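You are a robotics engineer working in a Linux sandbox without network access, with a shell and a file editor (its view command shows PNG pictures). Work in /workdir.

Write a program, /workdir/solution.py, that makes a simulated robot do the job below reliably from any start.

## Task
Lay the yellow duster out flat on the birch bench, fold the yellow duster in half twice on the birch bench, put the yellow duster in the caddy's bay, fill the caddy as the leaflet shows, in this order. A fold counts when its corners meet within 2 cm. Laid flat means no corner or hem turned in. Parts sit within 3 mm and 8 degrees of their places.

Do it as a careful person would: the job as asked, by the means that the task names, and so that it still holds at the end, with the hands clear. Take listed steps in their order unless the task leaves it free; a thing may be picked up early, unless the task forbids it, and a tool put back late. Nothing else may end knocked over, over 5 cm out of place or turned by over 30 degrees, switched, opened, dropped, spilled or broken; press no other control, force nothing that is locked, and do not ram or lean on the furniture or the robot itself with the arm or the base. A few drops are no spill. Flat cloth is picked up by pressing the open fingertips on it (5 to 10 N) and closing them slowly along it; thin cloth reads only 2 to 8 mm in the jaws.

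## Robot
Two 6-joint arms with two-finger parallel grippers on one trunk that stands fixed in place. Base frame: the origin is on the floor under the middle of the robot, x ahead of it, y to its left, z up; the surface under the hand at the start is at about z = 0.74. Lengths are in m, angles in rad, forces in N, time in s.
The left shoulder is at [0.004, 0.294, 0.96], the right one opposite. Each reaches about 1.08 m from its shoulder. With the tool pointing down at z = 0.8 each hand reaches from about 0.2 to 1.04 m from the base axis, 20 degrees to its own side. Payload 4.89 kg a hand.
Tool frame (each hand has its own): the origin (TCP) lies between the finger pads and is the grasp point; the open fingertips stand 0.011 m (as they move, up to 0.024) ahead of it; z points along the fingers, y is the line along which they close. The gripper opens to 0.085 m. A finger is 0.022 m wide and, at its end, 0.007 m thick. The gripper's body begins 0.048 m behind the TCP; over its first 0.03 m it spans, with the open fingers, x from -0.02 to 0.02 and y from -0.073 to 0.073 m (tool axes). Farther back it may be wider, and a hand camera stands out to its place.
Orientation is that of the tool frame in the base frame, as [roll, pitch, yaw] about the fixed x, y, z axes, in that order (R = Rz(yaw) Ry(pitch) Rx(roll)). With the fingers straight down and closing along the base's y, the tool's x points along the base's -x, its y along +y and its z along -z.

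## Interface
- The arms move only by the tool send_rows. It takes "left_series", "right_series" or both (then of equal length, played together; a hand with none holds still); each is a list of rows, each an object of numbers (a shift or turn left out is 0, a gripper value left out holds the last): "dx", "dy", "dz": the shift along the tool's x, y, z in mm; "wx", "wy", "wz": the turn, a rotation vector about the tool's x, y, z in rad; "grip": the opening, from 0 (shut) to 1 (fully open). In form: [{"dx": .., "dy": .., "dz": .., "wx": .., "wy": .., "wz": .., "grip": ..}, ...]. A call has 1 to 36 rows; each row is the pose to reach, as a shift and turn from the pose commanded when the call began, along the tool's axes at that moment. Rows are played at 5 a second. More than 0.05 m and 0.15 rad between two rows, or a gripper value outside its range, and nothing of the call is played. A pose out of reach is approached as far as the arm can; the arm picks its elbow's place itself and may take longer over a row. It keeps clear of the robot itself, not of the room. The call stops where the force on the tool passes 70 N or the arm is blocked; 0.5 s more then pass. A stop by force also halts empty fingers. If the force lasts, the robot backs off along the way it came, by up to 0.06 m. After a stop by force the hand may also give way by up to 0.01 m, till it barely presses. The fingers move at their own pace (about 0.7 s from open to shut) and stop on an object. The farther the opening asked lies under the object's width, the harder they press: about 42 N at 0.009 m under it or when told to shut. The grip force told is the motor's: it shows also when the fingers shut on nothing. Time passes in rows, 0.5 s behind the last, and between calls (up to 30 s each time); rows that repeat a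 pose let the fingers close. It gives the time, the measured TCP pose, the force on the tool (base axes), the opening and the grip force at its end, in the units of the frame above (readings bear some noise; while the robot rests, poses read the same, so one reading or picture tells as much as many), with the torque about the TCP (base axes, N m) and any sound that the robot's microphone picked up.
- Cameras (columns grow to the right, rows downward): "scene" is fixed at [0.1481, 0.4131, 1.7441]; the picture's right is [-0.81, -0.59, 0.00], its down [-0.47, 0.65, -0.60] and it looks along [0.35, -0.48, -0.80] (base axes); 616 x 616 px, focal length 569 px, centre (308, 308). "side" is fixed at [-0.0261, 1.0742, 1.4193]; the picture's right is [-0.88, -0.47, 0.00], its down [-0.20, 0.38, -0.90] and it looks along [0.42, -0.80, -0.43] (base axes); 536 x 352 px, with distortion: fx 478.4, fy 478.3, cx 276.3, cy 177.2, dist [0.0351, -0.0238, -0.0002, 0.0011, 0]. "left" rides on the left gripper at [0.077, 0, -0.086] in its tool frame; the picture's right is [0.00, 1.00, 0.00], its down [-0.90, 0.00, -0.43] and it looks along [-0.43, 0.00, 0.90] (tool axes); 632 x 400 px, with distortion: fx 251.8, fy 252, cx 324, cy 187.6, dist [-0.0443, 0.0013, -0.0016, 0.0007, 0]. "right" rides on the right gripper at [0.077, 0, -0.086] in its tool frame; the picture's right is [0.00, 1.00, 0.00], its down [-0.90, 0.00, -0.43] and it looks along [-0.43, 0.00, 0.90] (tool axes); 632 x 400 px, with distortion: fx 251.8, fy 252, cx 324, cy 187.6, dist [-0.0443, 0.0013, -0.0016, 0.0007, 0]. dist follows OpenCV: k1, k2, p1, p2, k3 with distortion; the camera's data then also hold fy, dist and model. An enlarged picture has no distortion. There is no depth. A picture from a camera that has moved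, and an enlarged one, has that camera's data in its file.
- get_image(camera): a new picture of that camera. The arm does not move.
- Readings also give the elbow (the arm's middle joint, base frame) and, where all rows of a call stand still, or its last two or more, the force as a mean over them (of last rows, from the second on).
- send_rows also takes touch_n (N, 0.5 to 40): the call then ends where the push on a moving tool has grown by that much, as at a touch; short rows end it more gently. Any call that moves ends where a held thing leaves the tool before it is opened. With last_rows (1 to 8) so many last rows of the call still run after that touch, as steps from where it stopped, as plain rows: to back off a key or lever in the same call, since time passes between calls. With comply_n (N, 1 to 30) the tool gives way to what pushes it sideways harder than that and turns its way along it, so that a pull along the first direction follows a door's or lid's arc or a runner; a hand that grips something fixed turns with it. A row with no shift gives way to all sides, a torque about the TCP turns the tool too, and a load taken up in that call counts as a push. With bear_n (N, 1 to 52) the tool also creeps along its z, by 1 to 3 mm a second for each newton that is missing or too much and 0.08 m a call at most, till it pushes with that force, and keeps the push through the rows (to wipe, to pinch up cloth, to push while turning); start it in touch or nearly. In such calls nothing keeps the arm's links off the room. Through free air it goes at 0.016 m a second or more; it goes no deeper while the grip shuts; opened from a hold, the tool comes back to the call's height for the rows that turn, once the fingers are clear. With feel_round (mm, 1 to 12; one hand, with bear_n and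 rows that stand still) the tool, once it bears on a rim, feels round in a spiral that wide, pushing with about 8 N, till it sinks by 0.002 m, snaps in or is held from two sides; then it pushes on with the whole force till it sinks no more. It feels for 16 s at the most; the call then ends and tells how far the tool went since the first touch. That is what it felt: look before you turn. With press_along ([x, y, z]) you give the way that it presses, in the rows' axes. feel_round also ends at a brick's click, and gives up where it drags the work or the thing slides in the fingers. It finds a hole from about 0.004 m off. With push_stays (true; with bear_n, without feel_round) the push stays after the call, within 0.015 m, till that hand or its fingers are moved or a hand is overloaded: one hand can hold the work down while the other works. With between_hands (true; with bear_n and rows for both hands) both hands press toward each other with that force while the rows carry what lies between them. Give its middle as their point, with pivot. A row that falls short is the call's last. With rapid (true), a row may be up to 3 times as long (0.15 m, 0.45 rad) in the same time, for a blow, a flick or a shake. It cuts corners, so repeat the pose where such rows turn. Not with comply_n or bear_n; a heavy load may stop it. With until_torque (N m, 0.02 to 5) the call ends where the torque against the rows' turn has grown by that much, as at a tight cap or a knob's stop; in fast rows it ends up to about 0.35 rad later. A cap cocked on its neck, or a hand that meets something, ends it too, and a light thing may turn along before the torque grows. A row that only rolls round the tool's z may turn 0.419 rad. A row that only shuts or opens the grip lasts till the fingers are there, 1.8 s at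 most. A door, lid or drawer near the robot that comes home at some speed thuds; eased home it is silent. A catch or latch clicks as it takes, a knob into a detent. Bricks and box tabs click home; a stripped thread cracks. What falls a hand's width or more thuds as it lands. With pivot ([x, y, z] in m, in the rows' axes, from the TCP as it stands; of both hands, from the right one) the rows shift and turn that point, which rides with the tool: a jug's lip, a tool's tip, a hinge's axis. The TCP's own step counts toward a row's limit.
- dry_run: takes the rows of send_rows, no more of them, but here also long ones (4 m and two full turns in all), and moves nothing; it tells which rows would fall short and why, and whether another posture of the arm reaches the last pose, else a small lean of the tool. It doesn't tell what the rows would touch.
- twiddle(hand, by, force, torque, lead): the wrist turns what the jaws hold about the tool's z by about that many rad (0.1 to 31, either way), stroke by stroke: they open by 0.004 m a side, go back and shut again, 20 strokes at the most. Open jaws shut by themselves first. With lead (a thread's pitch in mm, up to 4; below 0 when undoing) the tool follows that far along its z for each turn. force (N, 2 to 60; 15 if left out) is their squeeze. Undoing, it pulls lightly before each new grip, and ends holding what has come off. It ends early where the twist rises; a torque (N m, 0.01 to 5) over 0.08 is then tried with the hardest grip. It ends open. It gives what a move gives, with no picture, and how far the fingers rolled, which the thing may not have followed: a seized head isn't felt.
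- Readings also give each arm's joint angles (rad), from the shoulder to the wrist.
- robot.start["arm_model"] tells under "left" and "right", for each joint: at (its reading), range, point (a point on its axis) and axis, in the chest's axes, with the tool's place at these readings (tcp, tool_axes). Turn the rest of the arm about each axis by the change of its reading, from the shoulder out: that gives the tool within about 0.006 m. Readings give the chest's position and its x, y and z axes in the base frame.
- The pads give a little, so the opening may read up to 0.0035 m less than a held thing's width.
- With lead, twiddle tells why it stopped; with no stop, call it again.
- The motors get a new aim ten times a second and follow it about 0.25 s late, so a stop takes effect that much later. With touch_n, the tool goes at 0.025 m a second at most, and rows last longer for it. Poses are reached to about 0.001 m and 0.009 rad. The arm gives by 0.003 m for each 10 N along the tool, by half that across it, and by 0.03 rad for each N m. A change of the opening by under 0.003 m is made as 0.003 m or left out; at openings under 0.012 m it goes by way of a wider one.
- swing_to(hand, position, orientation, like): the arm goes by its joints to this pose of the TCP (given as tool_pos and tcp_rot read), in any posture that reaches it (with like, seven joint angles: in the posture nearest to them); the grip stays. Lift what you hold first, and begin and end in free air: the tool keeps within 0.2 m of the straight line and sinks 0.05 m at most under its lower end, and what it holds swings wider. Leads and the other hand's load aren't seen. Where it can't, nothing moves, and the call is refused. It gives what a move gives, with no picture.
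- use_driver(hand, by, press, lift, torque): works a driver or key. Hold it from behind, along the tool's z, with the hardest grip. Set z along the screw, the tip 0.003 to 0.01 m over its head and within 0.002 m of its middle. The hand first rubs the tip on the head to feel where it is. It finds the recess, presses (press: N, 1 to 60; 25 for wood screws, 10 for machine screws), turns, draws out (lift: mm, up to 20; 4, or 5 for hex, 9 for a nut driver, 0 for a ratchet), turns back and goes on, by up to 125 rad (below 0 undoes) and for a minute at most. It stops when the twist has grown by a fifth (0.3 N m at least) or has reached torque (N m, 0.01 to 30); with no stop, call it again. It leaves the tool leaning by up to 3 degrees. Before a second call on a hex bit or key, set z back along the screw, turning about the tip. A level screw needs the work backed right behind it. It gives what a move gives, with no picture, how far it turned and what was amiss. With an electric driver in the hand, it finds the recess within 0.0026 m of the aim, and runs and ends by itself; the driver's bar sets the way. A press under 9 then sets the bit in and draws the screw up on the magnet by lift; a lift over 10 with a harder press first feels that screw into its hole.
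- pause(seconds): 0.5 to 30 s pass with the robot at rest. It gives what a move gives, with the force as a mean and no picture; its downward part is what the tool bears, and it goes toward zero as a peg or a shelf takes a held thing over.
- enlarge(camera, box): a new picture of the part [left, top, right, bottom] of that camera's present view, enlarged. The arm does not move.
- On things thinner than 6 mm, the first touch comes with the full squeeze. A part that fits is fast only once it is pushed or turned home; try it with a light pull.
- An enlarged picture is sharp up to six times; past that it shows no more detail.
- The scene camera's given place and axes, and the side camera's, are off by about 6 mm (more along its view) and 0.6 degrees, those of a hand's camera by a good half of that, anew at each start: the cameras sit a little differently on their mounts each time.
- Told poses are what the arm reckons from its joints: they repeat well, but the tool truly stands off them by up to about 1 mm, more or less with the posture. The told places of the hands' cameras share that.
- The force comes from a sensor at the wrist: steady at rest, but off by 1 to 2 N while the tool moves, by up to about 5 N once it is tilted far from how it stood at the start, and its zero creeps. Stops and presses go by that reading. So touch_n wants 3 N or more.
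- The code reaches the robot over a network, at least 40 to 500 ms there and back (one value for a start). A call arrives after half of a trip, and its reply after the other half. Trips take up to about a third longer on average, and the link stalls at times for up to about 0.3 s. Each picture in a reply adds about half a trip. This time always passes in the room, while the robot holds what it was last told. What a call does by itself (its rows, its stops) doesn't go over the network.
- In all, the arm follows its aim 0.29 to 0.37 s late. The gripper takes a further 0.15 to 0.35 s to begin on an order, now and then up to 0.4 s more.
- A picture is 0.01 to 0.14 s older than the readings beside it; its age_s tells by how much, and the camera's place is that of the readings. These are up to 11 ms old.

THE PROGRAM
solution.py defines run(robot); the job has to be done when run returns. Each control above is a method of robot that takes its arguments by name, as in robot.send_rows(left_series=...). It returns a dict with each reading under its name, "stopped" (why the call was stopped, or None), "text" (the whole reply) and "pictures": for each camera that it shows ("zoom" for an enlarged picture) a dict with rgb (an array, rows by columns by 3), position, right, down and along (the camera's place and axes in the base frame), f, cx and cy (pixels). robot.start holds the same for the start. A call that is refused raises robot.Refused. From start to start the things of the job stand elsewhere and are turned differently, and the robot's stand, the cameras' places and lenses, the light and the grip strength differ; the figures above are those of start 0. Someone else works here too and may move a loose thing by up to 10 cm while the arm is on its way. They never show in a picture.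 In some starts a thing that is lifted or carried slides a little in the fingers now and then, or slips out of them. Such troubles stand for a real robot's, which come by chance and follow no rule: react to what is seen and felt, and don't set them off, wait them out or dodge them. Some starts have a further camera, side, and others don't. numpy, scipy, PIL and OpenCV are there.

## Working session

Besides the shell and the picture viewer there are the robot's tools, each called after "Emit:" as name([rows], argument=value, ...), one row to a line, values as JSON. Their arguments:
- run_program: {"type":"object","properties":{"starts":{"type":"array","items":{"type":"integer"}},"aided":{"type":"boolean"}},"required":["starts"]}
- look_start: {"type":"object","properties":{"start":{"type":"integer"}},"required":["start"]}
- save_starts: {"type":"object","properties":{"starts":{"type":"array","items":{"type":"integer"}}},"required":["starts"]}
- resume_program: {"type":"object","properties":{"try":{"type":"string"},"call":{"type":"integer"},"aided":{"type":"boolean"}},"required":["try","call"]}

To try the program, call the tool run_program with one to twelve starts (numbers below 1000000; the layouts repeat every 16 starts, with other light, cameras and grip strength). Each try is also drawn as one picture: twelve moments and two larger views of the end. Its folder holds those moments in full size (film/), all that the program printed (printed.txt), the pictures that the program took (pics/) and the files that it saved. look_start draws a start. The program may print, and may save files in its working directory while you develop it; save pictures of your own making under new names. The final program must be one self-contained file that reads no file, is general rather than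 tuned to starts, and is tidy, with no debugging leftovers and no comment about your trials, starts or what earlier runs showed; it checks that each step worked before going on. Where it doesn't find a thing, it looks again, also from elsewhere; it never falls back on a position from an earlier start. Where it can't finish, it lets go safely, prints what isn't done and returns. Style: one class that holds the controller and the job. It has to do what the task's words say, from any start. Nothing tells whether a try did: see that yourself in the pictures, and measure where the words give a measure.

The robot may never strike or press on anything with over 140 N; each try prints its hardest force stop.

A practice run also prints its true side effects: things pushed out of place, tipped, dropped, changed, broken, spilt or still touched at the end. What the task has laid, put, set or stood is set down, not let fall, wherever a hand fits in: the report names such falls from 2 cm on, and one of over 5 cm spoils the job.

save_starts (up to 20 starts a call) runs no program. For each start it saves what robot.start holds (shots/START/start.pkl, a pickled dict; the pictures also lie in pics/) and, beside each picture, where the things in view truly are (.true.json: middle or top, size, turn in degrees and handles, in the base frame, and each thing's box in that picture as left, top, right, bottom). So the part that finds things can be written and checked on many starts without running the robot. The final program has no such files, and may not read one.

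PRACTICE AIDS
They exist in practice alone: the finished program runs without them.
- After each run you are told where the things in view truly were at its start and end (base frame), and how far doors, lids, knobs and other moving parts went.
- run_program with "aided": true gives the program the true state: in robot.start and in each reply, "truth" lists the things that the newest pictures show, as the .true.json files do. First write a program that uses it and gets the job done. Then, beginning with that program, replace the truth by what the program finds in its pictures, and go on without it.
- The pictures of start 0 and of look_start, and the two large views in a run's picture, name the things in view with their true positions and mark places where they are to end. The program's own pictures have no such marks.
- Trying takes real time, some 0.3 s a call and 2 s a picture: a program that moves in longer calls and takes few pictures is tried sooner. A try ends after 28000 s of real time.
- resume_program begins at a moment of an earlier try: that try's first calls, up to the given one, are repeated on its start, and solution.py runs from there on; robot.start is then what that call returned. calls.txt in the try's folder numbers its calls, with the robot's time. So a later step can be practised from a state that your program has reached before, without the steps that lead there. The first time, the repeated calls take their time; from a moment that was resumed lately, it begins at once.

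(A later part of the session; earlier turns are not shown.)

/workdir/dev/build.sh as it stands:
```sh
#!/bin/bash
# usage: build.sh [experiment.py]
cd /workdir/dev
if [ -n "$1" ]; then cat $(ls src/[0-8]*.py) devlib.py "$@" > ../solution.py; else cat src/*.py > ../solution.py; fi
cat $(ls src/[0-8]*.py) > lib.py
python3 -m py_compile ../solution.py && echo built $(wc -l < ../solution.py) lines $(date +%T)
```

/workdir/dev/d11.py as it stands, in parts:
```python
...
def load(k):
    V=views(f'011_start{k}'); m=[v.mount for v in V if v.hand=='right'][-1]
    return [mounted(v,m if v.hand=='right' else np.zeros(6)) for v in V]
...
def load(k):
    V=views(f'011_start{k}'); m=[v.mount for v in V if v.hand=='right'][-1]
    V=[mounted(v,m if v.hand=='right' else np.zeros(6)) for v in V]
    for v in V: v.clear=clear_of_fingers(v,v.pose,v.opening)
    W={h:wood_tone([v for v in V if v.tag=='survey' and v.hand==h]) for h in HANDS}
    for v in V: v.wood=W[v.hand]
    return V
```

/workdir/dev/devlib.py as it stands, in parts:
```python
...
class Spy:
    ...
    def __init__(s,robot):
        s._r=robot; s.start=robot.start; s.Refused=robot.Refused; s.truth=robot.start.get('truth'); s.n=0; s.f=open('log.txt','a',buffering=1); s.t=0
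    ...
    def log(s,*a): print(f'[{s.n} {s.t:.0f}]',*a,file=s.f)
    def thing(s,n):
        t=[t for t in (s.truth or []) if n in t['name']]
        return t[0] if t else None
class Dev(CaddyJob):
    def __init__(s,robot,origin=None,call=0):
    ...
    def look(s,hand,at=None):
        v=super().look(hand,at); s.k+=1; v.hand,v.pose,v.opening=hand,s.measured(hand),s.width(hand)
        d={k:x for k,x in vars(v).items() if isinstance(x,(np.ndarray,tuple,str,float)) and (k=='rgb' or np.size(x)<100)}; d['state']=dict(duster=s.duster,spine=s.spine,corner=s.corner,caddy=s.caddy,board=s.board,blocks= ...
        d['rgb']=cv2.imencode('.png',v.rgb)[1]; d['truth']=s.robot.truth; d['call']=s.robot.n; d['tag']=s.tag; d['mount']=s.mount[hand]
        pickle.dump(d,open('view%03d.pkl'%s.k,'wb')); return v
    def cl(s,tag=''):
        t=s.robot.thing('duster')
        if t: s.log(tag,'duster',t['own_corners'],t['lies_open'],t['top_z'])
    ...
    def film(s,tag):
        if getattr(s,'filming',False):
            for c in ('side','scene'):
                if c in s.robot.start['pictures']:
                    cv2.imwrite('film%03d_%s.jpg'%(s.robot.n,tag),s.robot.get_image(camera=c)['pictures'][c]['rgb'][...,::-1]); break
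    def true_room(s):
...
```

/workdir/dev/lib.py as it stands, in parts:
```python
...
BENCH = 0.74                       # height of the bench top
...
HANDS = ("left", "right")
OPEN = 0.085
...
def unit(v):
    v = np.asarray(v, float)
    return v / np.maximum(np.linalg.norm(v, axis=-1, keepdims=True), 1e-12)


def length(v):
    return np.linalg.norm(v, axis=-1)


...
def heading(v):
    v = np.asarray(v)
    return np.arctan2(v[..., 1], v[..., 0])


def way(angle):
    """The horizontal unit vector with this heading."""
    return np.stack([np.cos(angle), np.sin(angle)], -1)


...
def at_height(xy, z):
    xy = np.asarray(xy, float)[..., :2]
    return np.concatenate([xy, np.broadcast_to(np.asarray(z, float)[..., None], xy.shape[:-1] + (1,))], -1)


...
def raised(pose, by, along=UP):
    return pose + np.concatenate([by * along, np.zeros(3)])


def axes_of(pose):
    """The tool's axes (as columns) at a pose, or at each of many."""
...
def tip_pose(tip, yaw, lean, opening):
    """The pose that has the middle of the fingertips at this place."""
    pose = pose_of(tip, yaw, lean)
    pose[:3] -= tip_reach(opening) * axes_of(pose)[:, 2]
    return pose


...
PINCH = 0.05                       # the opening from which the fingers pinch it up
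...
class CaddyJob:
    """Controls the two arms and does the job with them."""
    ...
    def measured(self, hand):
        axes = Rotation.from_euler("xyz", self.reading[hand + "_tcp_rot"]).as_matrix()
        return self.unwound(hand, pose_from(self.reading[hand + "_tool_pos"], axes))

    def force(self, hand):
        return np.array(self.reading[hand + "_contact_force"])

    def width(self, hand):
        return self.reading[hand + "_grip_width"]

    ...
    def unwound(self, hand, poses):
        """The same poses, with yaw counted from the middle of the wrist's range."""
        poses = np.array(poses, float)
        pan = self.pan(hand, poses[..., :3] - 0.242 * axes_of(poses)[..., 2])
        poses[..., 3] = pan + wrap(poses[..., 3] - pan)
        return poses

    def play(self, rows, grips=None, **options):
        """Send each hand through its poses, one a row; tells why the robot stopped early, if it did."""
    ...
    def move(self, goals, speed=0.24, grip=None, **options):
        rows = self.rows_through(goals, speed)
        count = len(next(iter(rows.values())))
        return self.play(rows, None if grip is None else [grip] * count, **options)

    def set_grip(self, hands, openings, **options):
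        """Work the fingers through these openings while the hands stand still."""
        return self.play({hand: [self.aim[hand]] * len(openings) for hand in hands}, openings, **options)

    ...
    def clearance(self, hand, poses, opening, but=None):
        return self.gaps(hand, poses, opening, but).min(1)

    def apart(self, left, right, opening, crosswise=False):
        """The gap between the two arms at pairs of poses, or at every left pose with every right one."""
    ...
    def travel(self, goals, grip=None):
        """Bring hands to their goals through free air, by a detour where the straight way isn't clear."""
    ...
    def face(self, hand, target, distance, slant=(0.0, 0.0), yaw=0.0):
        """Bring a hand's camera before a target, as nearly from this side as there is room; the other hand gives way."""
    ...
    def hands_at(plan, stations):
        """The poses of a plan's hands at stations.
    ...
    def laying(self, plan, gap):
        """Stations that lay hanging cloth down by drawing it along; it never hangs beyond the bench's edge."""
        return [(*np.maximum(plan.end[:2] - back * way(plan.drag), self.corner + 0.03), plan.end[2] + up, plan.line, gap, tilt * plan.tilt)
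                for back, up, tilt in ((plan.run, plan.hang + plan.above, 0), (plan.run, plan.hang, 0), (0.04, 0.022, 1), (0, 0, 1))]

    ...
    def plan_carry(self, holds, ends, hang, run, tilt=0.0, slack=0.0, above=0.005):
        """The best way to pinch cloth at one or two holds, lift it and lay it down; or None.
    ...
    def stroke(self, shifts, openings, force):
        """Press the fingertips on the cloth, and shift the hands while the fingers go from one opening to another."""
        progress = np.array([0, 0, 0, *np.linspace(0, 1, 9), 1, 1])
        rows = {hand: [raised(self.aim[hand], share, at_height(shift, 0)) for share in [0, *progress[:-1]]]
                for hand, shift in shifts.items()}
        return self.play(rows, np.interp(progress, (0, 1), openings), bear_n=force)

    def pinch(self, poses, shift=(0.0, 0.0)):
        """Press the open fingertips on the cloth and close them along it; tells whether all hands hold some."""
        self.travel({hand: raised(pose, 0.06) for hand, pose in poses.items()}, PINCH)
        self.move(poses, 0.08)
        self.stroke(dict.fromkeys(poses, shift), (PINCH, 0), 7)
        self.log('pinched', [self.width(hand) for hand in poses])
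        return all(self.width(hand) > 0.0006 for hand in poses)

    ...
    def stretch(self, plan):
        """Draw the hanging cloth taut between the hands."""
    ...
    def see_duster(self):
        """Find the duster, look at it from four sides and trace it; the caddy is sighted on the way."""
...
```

View /workdir/v/a.png

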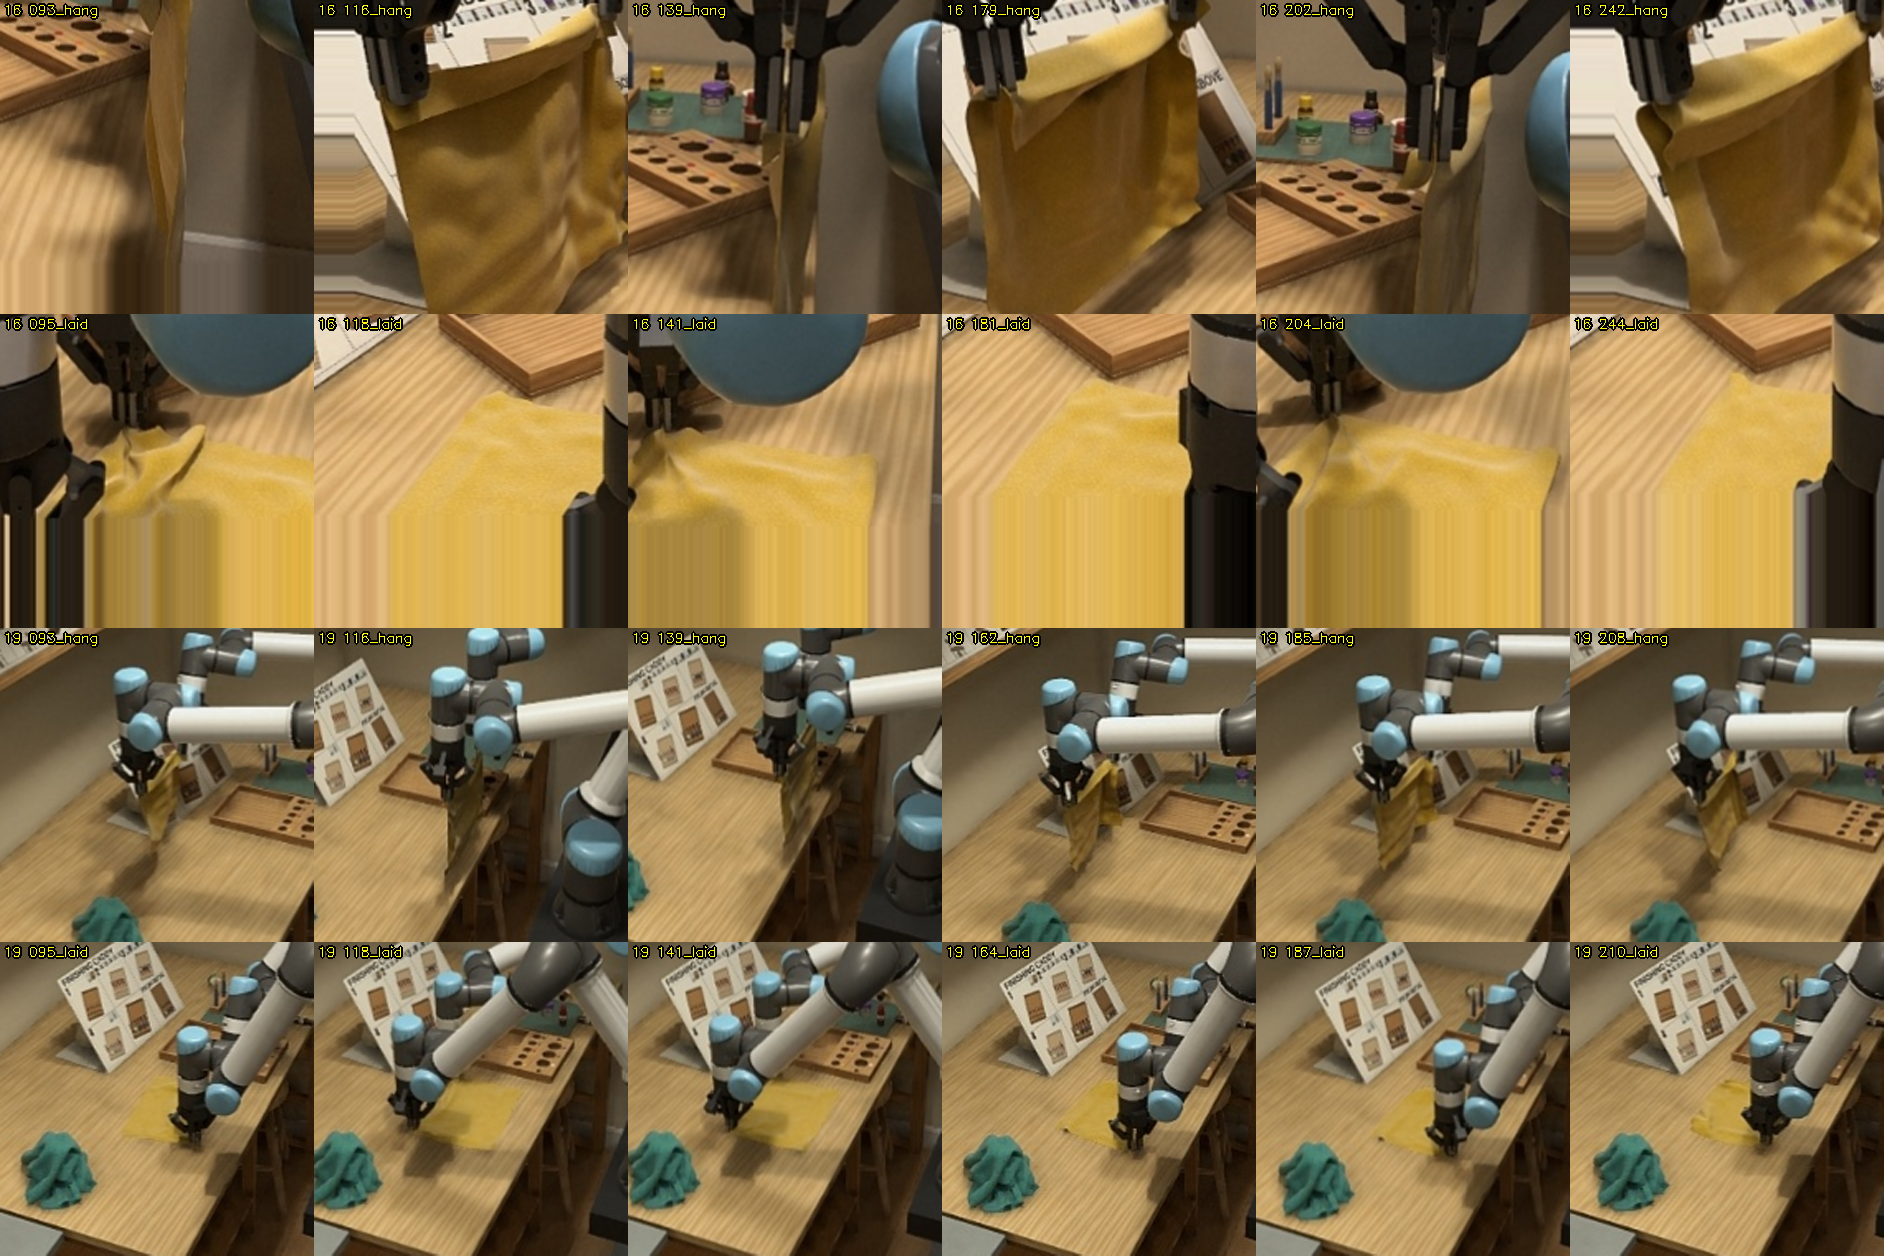

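```bash
cd /workdir/dev; sed -n 32,36p ../runs/010_start10/calls.txt | cut -c1-150; cat >> devlib.py <<'E'
def shot_dev(robot,k):
    import json,glob
    j=Dev.__new__(Dev); spy=Spy(robot); now=dict(robot.start); spy.start=pickle.load(open(f'/workdir/shots/{k}/start.pkl','rb'))
    CaddyJob.__init__(j,spy); j.k=0; j.log=spy.log; j.tag=''; j.reading.update(now); j.aim={h:j.measured(h) for h in HANDS}; j.opening={h:j.width(h) for h in HANDS}
    T={}
    for f in glob.glob(f'/workdir/shots/{k}/pics/*.true.json'):
        J=json.load(open(f)); J=J if isinstance(J,list) else [v for v in J.values() if isinstance(v,list)][0]
        for t in J: T[t['name']]=t
    spy.truth=list(T.values()); j.true_room(); j.duster=j.corner+(.2,.93); return j
def pop_variant():
    import os,fcntl
    with open('/workdir/dev/queue.txt','r+') as f:
        fcntl.flock(f,fcntl.LOCK_EX); L=f.read().split('\n'); f.seek(0); f.truncate(); f.write('\n'.join(L[1:])); return L[0]
E
cat > e11.py <<'E'
def wipe(j,start,stop,hold,force=3.5,opening=0.0,lean=0.0):
    u=heading(stop-start); best=None
    for wiper,holder in (HANDS,HANDS[::-1]):
        W=[(2*abs(t)+abs(s),j.unwound(wiper,[tip_pose(at_height(p,BENCH+0.005),u+np.pi/2+t+f,s*way(u+np.pi/2+t)+lean*way(u),opening) for p in (start,stop)])) for t in (0,-.4,.4) for f in (0,np.pi) for s in (0,-.25,.25)]
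        W=[(c,P) for c,P in W if abs(P[0,3]-P[1,3])<1 and min(j.clearance(wiper,P,opening).min(),j.clearance(wiper,raised(P,.06),opening).min())>.004]
        H=[(length(l),j.unwound(holder,tip_pose(at_height(hold,BENCH+0.005),y,l,0))) for y in np.arange(8)*np.pi/4 for l in (np.zeros(2),.3*way(u),.5*way(u))]
        H=[(c,P) for c,P in H if min(j.clearance(holder,P,0).min(),j.clearance(holder,raised(P,.06),0).min())>.006]
        if not W or not H: continue
        A,B=np.array([P[0] for c,P in W]),np.array([P for c,P in H])
        G=j.apart(A,B,0.02,True) if wiper=='left' else j.apart(B,A,0.02,True).T
        C=np.array([c for c,P in W])[:,None]+np.array([c for c,P in H])*.5+np.where(G>.012,-8*np.minimum(G,.05),np.inf)
        a,b=np.unravel_index(np.argmin(C),C.shape)
        if C[a,b]<(best[0] if best else np.inf): best=(C[a,b],wiper,holder,W[a][1],H[b][1])
    if not best: j.log('no wipe'); return
    c,wiper,holder,W,H=best
    j.travel({wiper:raised(W[0],.04),holder:raised(H,.04)},opening); j.move({wiper:W[0],holder:H},.08)
    j.set_grip([holder],[opening]*5,bear_n=12,push_stays=True)
    n=int(length(stop-start)/.008); rows=[W[0]]*4+list(np.linspace(W[0],W[1],n))
    r=j.play({wiper:rows},bear_n=force); j.log('wiped',wiper,round(c,2),r,j.force(wiper),j.force(holder))
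    j.aim[holder]=j.measured(holder); j.move({h:raised(j.aim[h],.04) for h in HANDS},.1)
def run(robot):
    j=shot_dev(robot,10); j.filming=True; v=pop_variant(); j.log('VARIANT',v); name,a,b,turn,w,back=v.split(); a,b,turn,w,back=map(float,(a,b,turn,w,back))
    global PINCH; PINCH=w
    def C(): return np.array(j.robot.thing('duster')['own_corners'])
    def see(tag): j.tag=tag; d=j.see_duster(); j.cl(tag); return d
    try:
        j.set_grip(['left'],[OPEN]); j.face('left',at_height(j.duster,BENCH),.46); j.look('left'); c=C()[:,:2]
        holds=[]
        for k,o,s,sg in ((3,0,2,1),(0,3,1,-1)):
            hem,side=unit(c[o]-c[k]),unit(c[s]-c[k]); holds.append([(c[k]+a*side+b*hem,heading(hem)+sg*turn,0)])
        mid=c.mean(0); L=0.275-a-w/2*abs(np.cos(turn)); end=at_height(mid+(L-0.1375+.005)*way(np.pi),BENCH+.006)
        plan=j.plan_carry(holds,[(end,np.pi,1.5*np.pi,0)],L+.012,L+.03,slack=.015); hands=HANDS
        j.pinch(plan.pinches); j.log('lift',j.move(plan.lift,.14)); j.stretch(plan); j.film('hang')
        S=np.array(j.laying(plan,plan.gap)[1:])
        if back:
            e=S[-1].copy(); u=np.r_[way(np.pi),0,0,0,0]; up=np.array([0,0,1,0,0,0])
            S=np.array([S[0],e+(back+.006)*up-.006*u,e+(back+.004)*up+.0*u,e+.002*up-back*u,e+.002*up+0.005*u])
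        j.move(j.hands_at(plan,S[:2]),.12); j.move(j.hands_at(plan,S[2:]),.05); j.film('laid')
        shifts={}
        for hand,side in zip(HANDS,(1,-1)):
            outward=np.array([way(plan.drag),side*way(plan.line)]); shifts[hand]=(PINCH/2*np.abs(outward@axes_of(j.aim[hand])[:2,1])+0.004)@outward
        j.stroke(shifts,(0,w+.008),5); j.move({h:raised(j.aim[h],.07) for h in HANDS},.1)
        see('it1'); c=C()[:,:2]; m=c.mean(0)
        for k in (3,0):
            u=unit(c[k]-m); wipe(j,m+.115*u,m+.215*u,m-.05*u)
        see('it2')
    except Exception as e:
        import traceback; j.log('ERR',traceback.format_exc())
E
./build.sh e11.py; cat > queue.txt <<'E'
c 0.012 0.031 1.571 0.05 0
bdeep 0.055 0.016 0 0.05 0.025
cdeep 0.012 0.052 1.571 0.05 0
a 0.016 0.016 -0.785 0.04 0
bis 0.022 0.022 0.785 0.045 0
E
```

```text
32 67.5 s send_rows
33 67.7 s enlarge
34 69.4 s send_rows
35 69.6 s enlarge
36 71.3 s send_rows
built 1773 lines 17:27:31
```

Emit:
resume_program(try="010_start10", call=34, aided=true)

```text
start 10: the program ran to its end; ended at 189 s after 50 calls; force stops 0; side effects: none; picture: runs/017_start10/film.png
truly, at the start (base frame, m): yellow duster middle [0.517, 0.228, 0.756], its own corners [[0.521, 0.203, 0.744], [0.434, 0.223, 0.741], [0.528, 0.167, 0.766], [0.654, 0.203, 0.741]], 29% lying open; birch bench top [0.685, 0.02, 0.74], turned 90.0 degrees; caddy's bay top [0.417, -0.087, 0.747], turned 176.0 degrees; finishing caddy middle [0.421, -0.02, 0.754], turned 176.0 degrees; pine stain bottle middle [0.391, -0.357, 0.783], turned -82.0 degrees; cherry stain bottle middle [0.453, -0.412, 0.783], turned 93.0 degrees; mahogany stain bottle middle [0.458, -0.261, 0.783], turned -150.0 degrees; walnut stain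 bottle middle [0.558, -0.407, 0.783], turned 169.0 degrees; ebony stain bottle middle [0.488, -0.342, 0.783], turned -11.0 degrees; clear wax jar middle [0.376, -0.414, 0.772], turned 133.0 degrees; dark wax jar middle [0.593, -0.254, 0.772], turned -109.0 degrees; gilt cream jar middle [0.348, -0.249, 0.772], turned -50.0 degrees; stubby wax brush middle [0.583, -0.304, 0.81], turned -93.0 degrees; stubby wax brush middle [0.58, -0.368, 0.81], turned -93.0 degrees; stain board middle [0.477, -0.331, 0.756], turned -93.0 degrees; caddy leaflet middle [0.786, 0.079, 0.873], turned -83.0 degrees
truly, at the end (base frame, m): yellow duster middle [0.457, 0.313, 0.743], its own corners [[0.336, 0.22, 0.741], [0.561, 0.183, 0.741], [0.588, 0.456, 0.742], [0.326, 0.427, 0.743]], 82% lying open; birch bench top [0.685, 0.02, 0.74], turned 90.0 degrees; caddy's bay top [0.425, -0.107, 0.747], turned 179.0 degrees; finishing caddy middle [0.426, -0.04, 0.754], turned 179.0 degrees; pine stain bottle middle [0.391, -0.357, 0.783], turned -82.0 degrees; cherry stain bottle middle [0.453, -0.412, 0.783], turned 93.0 degrees; mahogany stain bottle middle [0.458, -0.261, 0.783], turned -150.0 degrees; walnut stain bottle middle [0.558, -0.407, 0.783], turned 169.0 degrees; ebony stain bottle middle [0.488, -0.342, 0.783], turned -11.0 degrees; clear wax jar middle [0.376, -0.414, 0.772], turned 133.0 degrees; dark wax jar middle [0.593, -0.254, 0.772], turned -109.0 degrees; gilt cream jar middle [0.348, -0.249, 0.772], turned -50.0 degrees; stubby wax brush middle [0.583, -0.304, 0.81], turned -93.0 degrees; stubby wax brush middle [0.58, -0.368, 0.81], turned -93.0 degrees; stain board middle [0.477, -0.331, 0.756], turned -93.0 degrees; teal t-shirt middle [0.653, 0.545, 0.774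], its own corners (two of the hem, then the upper outer ends) [[0.722, 0.545, 0.742], [0.666, 0.545, 0.741], [0.625, 0.639, 0.741], [0.712, 0.463, 0.745]], the middle of its top edge [0.562, 0.551, 0.741], 21% lying open
```

```bash
cd /workdir/dev; wc -l src/* *.py; cat src/60_cloth.py
```

```text
    22 src/00_head.py
   154 src/10_geom.py
    65 src/20_cam.py
    92 src/25_paint.py
    65 src/27_room.py
   108 src/30_caddy.py
    78 src/35_duster.py
   165 src/40_parts.py
   138 src/50_ctl.py
   190 src/55_room.py
   273 src/60_cloth.py
   278 src/70_fill.py
     4 src/90_run.py
    81 base.py
    15 cal6.py
     9 chk_ik.py
    50 cl0.py
    10 col.py
    30 d11.py
    97 devlib.py
    16 dv.py
    23 e1.py
    17 e10.py
    48 e11.py
    50 e2.py
    23 e3.py
    13 e4.py
    16 e5.py
    24 e6.py
    21 e7.py
    10 e8.py
    12 e9.py
     4 ed.py
  1628 lib.py
     8 m1.py
    21 m2.py
    19 p1.py
    11 r1.py
    23 r2.py
    26 r3.py
    22 r4.py
    23 room.py
    40 s1.py
    20 t1.py
    18 t10.py
    21 t11.py
    33 t12.py
     9 t13.py
     9 t14.py
     9 t15.py
    11 t16.py
     9 t2.py
    22 t3.py
    10 t4.py
     8 t5.py
    23 t6.py
     9 t7.py
     5 t8.py
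    21 t9.py
    35 vc.py
    13 vl.py
    10 vl2.py
    11 vz.py
  4328 total

    # ------------------------------------------------------------ carrying cloth

    @staticmethod
    def hands_at(plan, stations):
        """The poses of a plan's hands at stations.

        A station is the place between their fingertips, the heading and length of their line, and their lean backward.
        """
        return {hand: np.array([tip_pose((*((x, y) + side * gap / 2 * way(line)), z), line + plan.twists[hand],
                                         -side * plan.splays[hand] * way(line) - tilt * way(plan.drag), 0)
                                for x, y, z, line, gap, tilt in stations])
                for hand, side in zip(HANDS, (1, -1)) if hand in plan.pinches}

    def laying(self, plan, gap):
        """Stations that lay hanging cloth down by drawing it along; it never hangs beyond the bench's edge."""
        return [(*np.maximum(plan.end[:2] - back * way(plan.drag), self.corner + 0.03), plan.end[2] + up, plan.line, gap, tilt * plan.tilt)
                for back, up, tilt in ((plan.run, plan.hang + plan.above, 0), (plan.run, plan.hang, 0), (0.04, 0.022, 1), (0, 0, 1))]

    def pinch_choices(self, hand, holds):
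        """Places, poses and costs of the ways in which a hand can pinch at one of these holds (place, yaw, cost)."""
        choices = [(self.floor(place, 0), yaw + turn, cost + abs(lean), lean) for place, yaw, cost in holds
                   for turn in (0, np.pi) for lean in (0, -0.25, 0.25, -0.45, 0.45, -0.6, 0.6)]
        poses = self.unwound(hand, [tip_pose(place + UP * (0.005 + 0.011 * abs(np.sin(lean))), yaw, lean * way(yaw), PINCH)
                                    for place, yaw, _, lean in choices])
        clear = np.minimum(self.clearance(hand, poses, PINCH), self.clearance(hand, raised(poses, 0.06), PINCH)) > 0.004
        return (np.array([choice[0] for choice in choices])[clear], poses[clear],
                np.array([choice[2] for choice in choices])[clear])

    def two_hand_plans(self, holds, ends):
        """Ways for the two hands to take cloth by two holds to one of the ends, with their costs.

        An end is the place between the hands, the heading of the drag, that from the first hold to the second, and a cost.
        """
        for order in ((0, 1), (1, 0)):
            places, poses, costs = zip(*(self.pinch_choices(hand, holds[number]) for hand, number in zip(HANDS, order)))
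            if not all(map(len, poses)):
                continue
            between = self.apart(*poses, PINCH, crosswise=True)
            for end, drag, line, cost in ends:
                line = line + np.pi * order[1]
                turn = wrap(line - heading(places[0][0] - places[1][0]))
                if abs(turn) > 2.1 or np.sin(line) < -0.3:
                    continue
                left, right = (np.where(np.abs(poses[k][:, 3] + turn - self.pan(hand, end)) < 2.8, costs[k], np.inf)
                               for k, hand in enumerate(HANDS))
                total = left[:, None] + right + 0.2 * abs(turn) + np.where(between > 0.012, -8 * np.minimum(between, 0.04), np.inf)
                for i, j in zip(*np.unravel_index(np.argsort(total, axis=None)[:8], total.shape)):
                    span = places[0][i] - places[1][j]
                    yield SimpleNamespace(pinches={"left": poses[0][i], "right": poses[1][j]}, middle=(places[0][i] + places[1][j]) / 2,
                                          first=heading(span), line=heading(span) + wrap(line - heading(span)), gap=length(span),
                                          end=end, drag=drag, cost=cost + total[i, j])

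    def one_hand_plans(self, holds, ends):
        """Ways for the left hand to take cloth by a hold to one of the ends: its place, the drag, the cloth's turn and a cost."""
        for (place, pose, cost), (end, drag, turn, more) in itertools.product(zip(*self.pinch_choices("left", holds)), ends):
            if abs(pose[3] + wrap(turn) - self.pan("left", end)) < 2.8:
                yield SimpleNamespace(pinches={"left": pose}, middle=place, first=0, line=wrap(turn), gap=0, end=end, drag=drag,
                                      cost=cost + more + 0.2 * abs(wrap(turn)) + 0.1 * abs(pose[3]))

    def plan_carry(self, holds, ends, hang, run, tilt=0.0, slack=0.0, above=0.005):
        """The best way to pinch cloth at one or two holds, lift it and lay it down; or None.

        It hangs down and is drawn along by so much, with the hands leaning by tilt and their line slack by so much at first.
        """
        plans = self.two_hand_plans(holds, ends) if len(holds) == 2 else self.one_hand_plans(holds[0], ends)
        for plan in sorted(plans, key=lambda plan: plan.cost)[:40]:
            plan.hang, plan.run, plan.tilt, plan.above, plan.gap = hang, run, tilt, above, max(plan.gap - slack, 0)
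            if plan.cost < np.inf and self.plan_way(plan):
                return plan
        return None

    def plan_way(self, plan):
        """Complete a plan with the hands' way from the pinches to where they lay the cloth; tells whether one is clear."""
        lay = self.laying(plan, plan.gap)
        lifted = np.array([*plan.middle[:2], min(lay[0][2], BENCH + 0.2), plan.first, plan.gap, 0])
        over = np.linspace(lifted, lay[0], 2 + int(abs(plan.line - plan.first) / 0.35))
        plan.twists = {hand: pose[3] - plan.first for hand, pose in plan.pinches.items()}
        for splays in sorted(itertools.product((0, 0.25, 0.5), (0, 0.25, 0.45, 0.6)), key=sum) if plan.gap else [(0, 0)]:
            plan.splays = dict(zip(HANDS, splays))
            if self.leeway(self.hands_at(plan, lay), 0.02).min() < 0.006:
                continue
            ways = {hand: np.vstack([raised(plan.pinches[hand], 0.02), poses])
                    for hand, poses in self.hands_at(plan, [*over, *lay[1:]]).items()}
            rows = self.rows_through(ways, 0.24, {hand: poses[0] for hand, poses in ways.items()})
            if self.leeway(rows, 0.012).min() > 0.004:
                plan.lift = {hand: poses[:-3] for hand, poses in ways.items()}
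                return True
        return False

    def stroke(self, shifts, openings, force):
        """Press the fingertips on the cloth, and shift the hands while the fingers go from one opening to another."""
        progress = np.array([0, 0, 0, *np.linspace(0, 1, 9), 1, 1])
        rows = {hand: [raised(self.aim[hand], share, at_height(shift, 0)) for share in [0, *progress[:-1]]]
                for hand, shift in shifts.items()}
        return self.play(rows, np.interp(progress, (0, 1), openings), bear_n=force)

    def pinch(self, poses, shift=(0.0, 0.0)):
        """Press the open fingertips on the cloth and close them along it; tells whether all hands hold some."""
        self.travel({hand: raised(pose, 0.06) for hand, pose in poses.items()}, PINCH)
        self.move(poses, 0.08)
        self.stroke(dict.fromkeys(poses, shift), (PINCH, 0), 7)
        self.log('pinched', [self.width(hand) for hand in poses])
        return all(self.width(hand) > 0.0006 for hand in poses)

    def smooth_out(self, shifts):
        """Let go by spreading the pinched cloth flat under the fingertips, and lift the hands off it."""
        self.stroke(shifts, (0, PINCH), 4)
        self.move({hand: raised(self.aim[hand], 0.07) for hand in shifts}, 0.1)

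    def tips(self, hand):
        return self.aim[hand][:3] + tip_reach(self.opening[hand]) * axes_of(self.aim[hand])[:, 2]

    def stretch(self, plan):
        """Draw the hanging cloth taut between the hands."""
        gaps = np.arange(plan.gap, min(plan.gap + 0.25, 1.3 * DUSTER), 0.015)
        gaps = [gap for gap in gaps if self.leeway(self.hands_at(plan, self.laying(plan, gap)), 0.02).min() > 0.004]
        if len(gaps) > 1:
            self.move(self.hands_at(plan, self.laying(plan, max(gaps))[:1]), 0.012, touch_n=3)
            self.log('stretch', plan.gap, max(gaps), length(self.tips("left") - self.tips("right")), self.force('left'), self.force('right'))
            plan.gap = max(length(self.tips("left") - self.tips("right")) - 0.006, plan.gap)
            self.move(self.hands_at(plan, self.laying(plan, plan.gap)[:1]), 0.05)

    def carry(self, plan, shift=(0.0, 0.0)):
        """Pinch the cloth, lift it, lay it down and let it go; tells whether the hands got hold of it."""
        hands = list(plan.pinches)
        self.note(pinches=plan.pinches, **getattr(plan, 'notes', {}))
        self.log('plan', 'cost', plan.cost, 'splay', plan.splays, 'first', plan.first, 'line', plan.line, 'drag', plan.drag, plan.end)
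        if not self.pinch(plan.pinches, shift):
            self.smooth_out(dict.fromkeys(hands, -np.array(shift)))
            return False
        held = not self.move(plan.lift, 0.14)
        if held and len(hands) == 2:
            self.stretch(plan)
        self.film('hang')
        self.log('hang', held, [self.width(hand) for hand in hands])
        held = not self.move(self.hands_at(plan, self.laying(plan, plan.gap)[1:]), 0.12)
        if not held:
            self.move(self.hands_at(plan, self.laying(plan, plan.gap)[3:]), 0.12)
        self.film('laid')
        self.duster, self.spine = plan.end[:2] - 0.4 * plan.run * way(plan.drag), plan.drag
        if plan.tilt:
            self.set_grip(hands, [0.016] * 3)
            self.move({hand: raised(self.aim[hand], -0.05, axes_of(self.aim[hand])[:, 2]) for hand in hands}, 0.06)
        else:
            shifts = {}
            for hand, side in zip(hands, (1, -1) if len(hands) == 2 else (0,)):
                outward = np.array([way(plan.drag), side * way(plan.line)])
                shifts[hand] = (PINCH / 2 * np.abs(outward @ axes_of(self.aim[hand])[:2, 1]) + 0.004) @ outward
            self.smooth_out(shifts)
        return True

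    # ------------------------------------------------------------ the duster

    def see_duster(self):
        """Find the duster, look at it from four sides and trace it; the caddy is sighted on the way."""
        for near in (self.duster, *(self.corner + offset for offset in ((0.22, 0.9), (0.22, 0.45), (0.45, 0.9)))):
            self.face("left", at_height(near, BENCH), 0.46)
            grid = plan_grid(near - 0.32, near + 0.32, 0.002)
            cells = grid[largest_patch(ndimage.binary_closing(duster_cover(self.look("left"), grid, BENCH) > 0.4, iterations=2))]
            if len(cells) > 1500:
                break
        else:
            raise RuntimeError("the duster isn't to be seen")
        self.sight_caddy(self.look("left", box_round(on_caddy(self.caddy, DOT_PLACES.mean(0)), (0.15, 0.15, 0))))
        low, high = cells.min(0) - 0.015, cells.max(0) + 0.015
        self.duster = (low + high) / 2
        floor = BAY_FLOOR if self.in_bay(self.duster) else BENCH
        half = (high - low) / 2
        views = self.look_round("left", at_height(self.duster, floor + 0.01), (*half, 0.01), np.clip(2.7 * half.max(), 0.3, 0.43),
                                0.27 * way(np.radians([0, 90, 180, 270])))
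        return trace_duster(views, plan_grid(low - 0.01, high + 0.01, 0.001), floor)

    def in_bay(self, places):
        offsets = turned(places - on_caddy(self.caddy, BAY_MIDDLE)[:2], -self.caddy[2])
        return np.all(np.abs(offsets) < np.add(BAY_HALF, 0.003))

    def lane(self, half, yaw):
        """The middle of the freest stretch of bench of this half size and heading that both hands reach, and a cost."""
        spots = plan_grid(self.corner + (0.13, 0.72), self.corner + (0.31, 1.08), 0.0075).reshape(-1, 2)
        cells = plan_grid((-1, -1), (1.01, 1.01), 0.125).reshape(-1, 2)
        places = spots[:, None] + turned(cells[np.abs(cells).max(1) > 0.9] * half, yaw)
        gaps = np.min([self.room_gap(at_height(places, BENCH + 0.003)), 0.6 * (places[..., 0] - self.corner[0]) + 0.008,
                       box_gap(at_height(places, 0), at_height(self.caddy, 0), self.caddy[2], [*CADDY_HALF, 1])], (0, 2))
        costs = 40 * np.maximum(0.05 - gaps, 0) + 2 * length(spots - self.shoulder["right"][:2])
        return spots[np.argmin(costs)], costs.min()

    @staticmethod
    def holds_at(duster, point, turning, deeper):
        """Ways to pinch the cloth at a point of its outline; the hem to be held lies to this side of the inward heading."""
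        angles, inward = corner_angles(duster.outline)
        place, angle, inward = duster.outline[point], angles[point], inward[point]
        if angle > 2.1:
            return [(place + (0.014 + deeper + PINCH / 2 * abs(np.sin(turn))) * way(inward), inward + turn, 0.3 * abs(turn))
                    for turn in (0, -0.5, 0.5, -1.0, 1.0, 1.57)]
        flat = angle > 1.3 and np.median(np.take(duster.thickness, range(point - 12, point + 13), mode="wrap")) < 0.0045
        holds = [(place + ((0.034 if flat else 0.024) + deeper) * way(inward), inward + turn, 0.5 * flat + 2 * abs(turn))
                 for turn in (0, -0.3, 0.3, -0.7, 0.7)]
        for side, cost in ((turning, 0), (-turning, 0.9)) if flat and turning else ():
            hem, other = inward + side * np.pi / 4, inward - side * np.pi / 4
            holds.append((place + 0.017 * way(hem) + (0.033 + deeper) * way(other), hem, cost))
        return holds

    def spread(self, duster, deeper):
        """Take the duster by the ends of its best hem, else by one point, and lay it down anew."""
        lanes = [(*self.lane(DUSTER / 2, yaw), yaw) for yaw in np.arange(-0.45, 0.46, 0.15)]
        middle, cost, yaw = min(lanes, key=lambda lane: lane[1] + 0.5 * abs(lane[2]))
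        ends = [(at_height(middle + 0.09 * way(drag), BENCH + 0.006), drag, 20 * max(self.corner[0] + 0.03 + 0.18 * np.cos(drag) - middle[0], 0))
                for drag in (yaw, yaw + np.pi)]
        for score, first, last in find_hems(duster)[:10]:
            hang = np.hypot(DUSTER - 0.025, max(DUSTER - length(duster.outline[last] - duster.outline[first]), 0))
            plan = self.plan_carry([self.holds_at(duster, first, -1, deeper), self.holds_at(duster, last, 1, deeper)],
                                   [(end, drag, drag + np.pi / 2, cost) for end, drag, cost in ends], hang, 0.27, slack=0.02)
            self.log('hem', round(score, 3), duster.outline[[first, last]].tolist(), plan and plan.cost)
            if plan:
                plan.notes = dict(hem=[(duster.outline[first],), (duster.outline[last],)])
                return self.carry(plan)
        angles, inward = corner_angles(duster.outline)
        for point in np.argsort(angles + 30 * duster.thickness)[::4]:
            plan = self.plan_carry([self.holds_at(duster, point, 0, deeper)],
                                   [(end, drag, drag + np.pi - inward[point], cost) for end, drag, cost in ends], 0.35, 0.27)
            if plan:
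                return self.carry(plan)
        raise RuntimeError("the duster lies where no hand can take it")

    @staticmethod
    def fold_holds(first, second, deeper=0.0):
        """The holds at the two ends of a fold's line."""
        return [[(place + (0.017 + deeper) * unit(other - place), heading(other - place), 0)]
                for place, other in ((first, second), (second, first))]

    def fold(self, duster, deeper, folds):
        """Halve the duster, which has so many folds: pinch it at the ends of the new fold, lift it and lay it down.

        A first fold is laid at a slant, which gives the two arms room for the second.
        """
        corners, ends = four_corners(duster.outline), []
        middles = (corners + np.roll(corners, 1, 0)) / 2
        lines = sorted([middles[::2], middles[1::2]], key=lambda line: length(line[1] - line[0]))[:2 - folds]
        best = np.radians(110 if folds else 130)
        for line in best + np.radians([-40, -20, 0, 20]):
            middle, cost = self.lane(np.array([DUSTER / 4, DUSTER / (4 if folds else 2)]), line + np.pi / 2)
            ends += [(at_height(middle + (DUSTER / 4 - 0.012) * way(drag), BENCH + 0.012), drag, line + turn, cost + 0.8 * abs(line - best))
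                     for drag in (line - np.pi / 2, line + np.pi / 2) for turn in (0, np.pi)]
        plans = [self.plan_carry(self.fold_holds(*line, deeper + 0.003 * folds), ends, DUSTER / 2, DUSTER / 2 + 0.022, 0.6, 0.004, 0.01)
                 for line in lines]
        if not any(plans):
            raise RuntimeError("the hands have no room to fold the duster")
        return self.carry(min(filter(None, plans), key=lambda plan: plan.cost))

    def stow(self, duster, deeper, variant):
        """Take the folded duster by its last fold and lay it in the bay."""
        corners = four_corners(duster.outline)
        k = np.argmax((corners + np.roll(corners, -1, 0)) @ way(self.spine))
        first, second, third, fourth = np.roll(corners, -k, 0)
        along, outward = unit(second - first), unit(first + second - third - fourth)
        depth, bay = length(first + second - third - fourth) / 2, on_caddy(self.caddy, BAY_MIDDLE)[:2]
        drags = self.caddy[2] + np.arange(4) * np.pi / 2
        if variant == 'A':
            holds = [[((first + second) / 2 - (0.010 + deeper) * outward, heading(outward), 0)]]
            ends = [(at_height(bay + (depth / 2 - 0.018) * way(drag), BAY_FLOOR + 0.009), drag, drag - heading(outward), 0) for drag in drags]
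            plan, shift = self.plan_carry(holds, ends, depth - 0.005, depth, 0, 0, 0.04), (0, 0)
        elif variant == 'B':
            holds = [[((first + second) / 2 - (0.02 + deeper) * outward, heading(along), 0)]]
            ends = [(at_height(bay + (depth / 2 - 0.025) * way(drag), BAY_FLOOR + 0.014), drag, drag - heading(outward), 0) for drag in drags]
            plan, shift = self.plan_carry(holds, ends, depth - 0.03, depth - 0.015, 0.5, 0, 0.04), -0.02 * outward
        else:
            holds = self.fold_holds(first - (0.02 + deeper) * outward, second - (0.02 + deeper) * outward, 0.005)
            ends = [(at_height(bay + (depth / 2 - 0.025) * way(drag), BAY_FLOOR + 0.014), drag, drag + np.pi / 2, 0) for drag in drags]
            plan, shift = self.plan_carry(holds, ends, depth - 0.03, depth - 0.015, 0.5, 0.004, 0.04), -0.02 * outward
        if not plan:
            raise RuntimeError("the hands have no room to put the duster in the bay")
        return self.carry(plan, shift)
```

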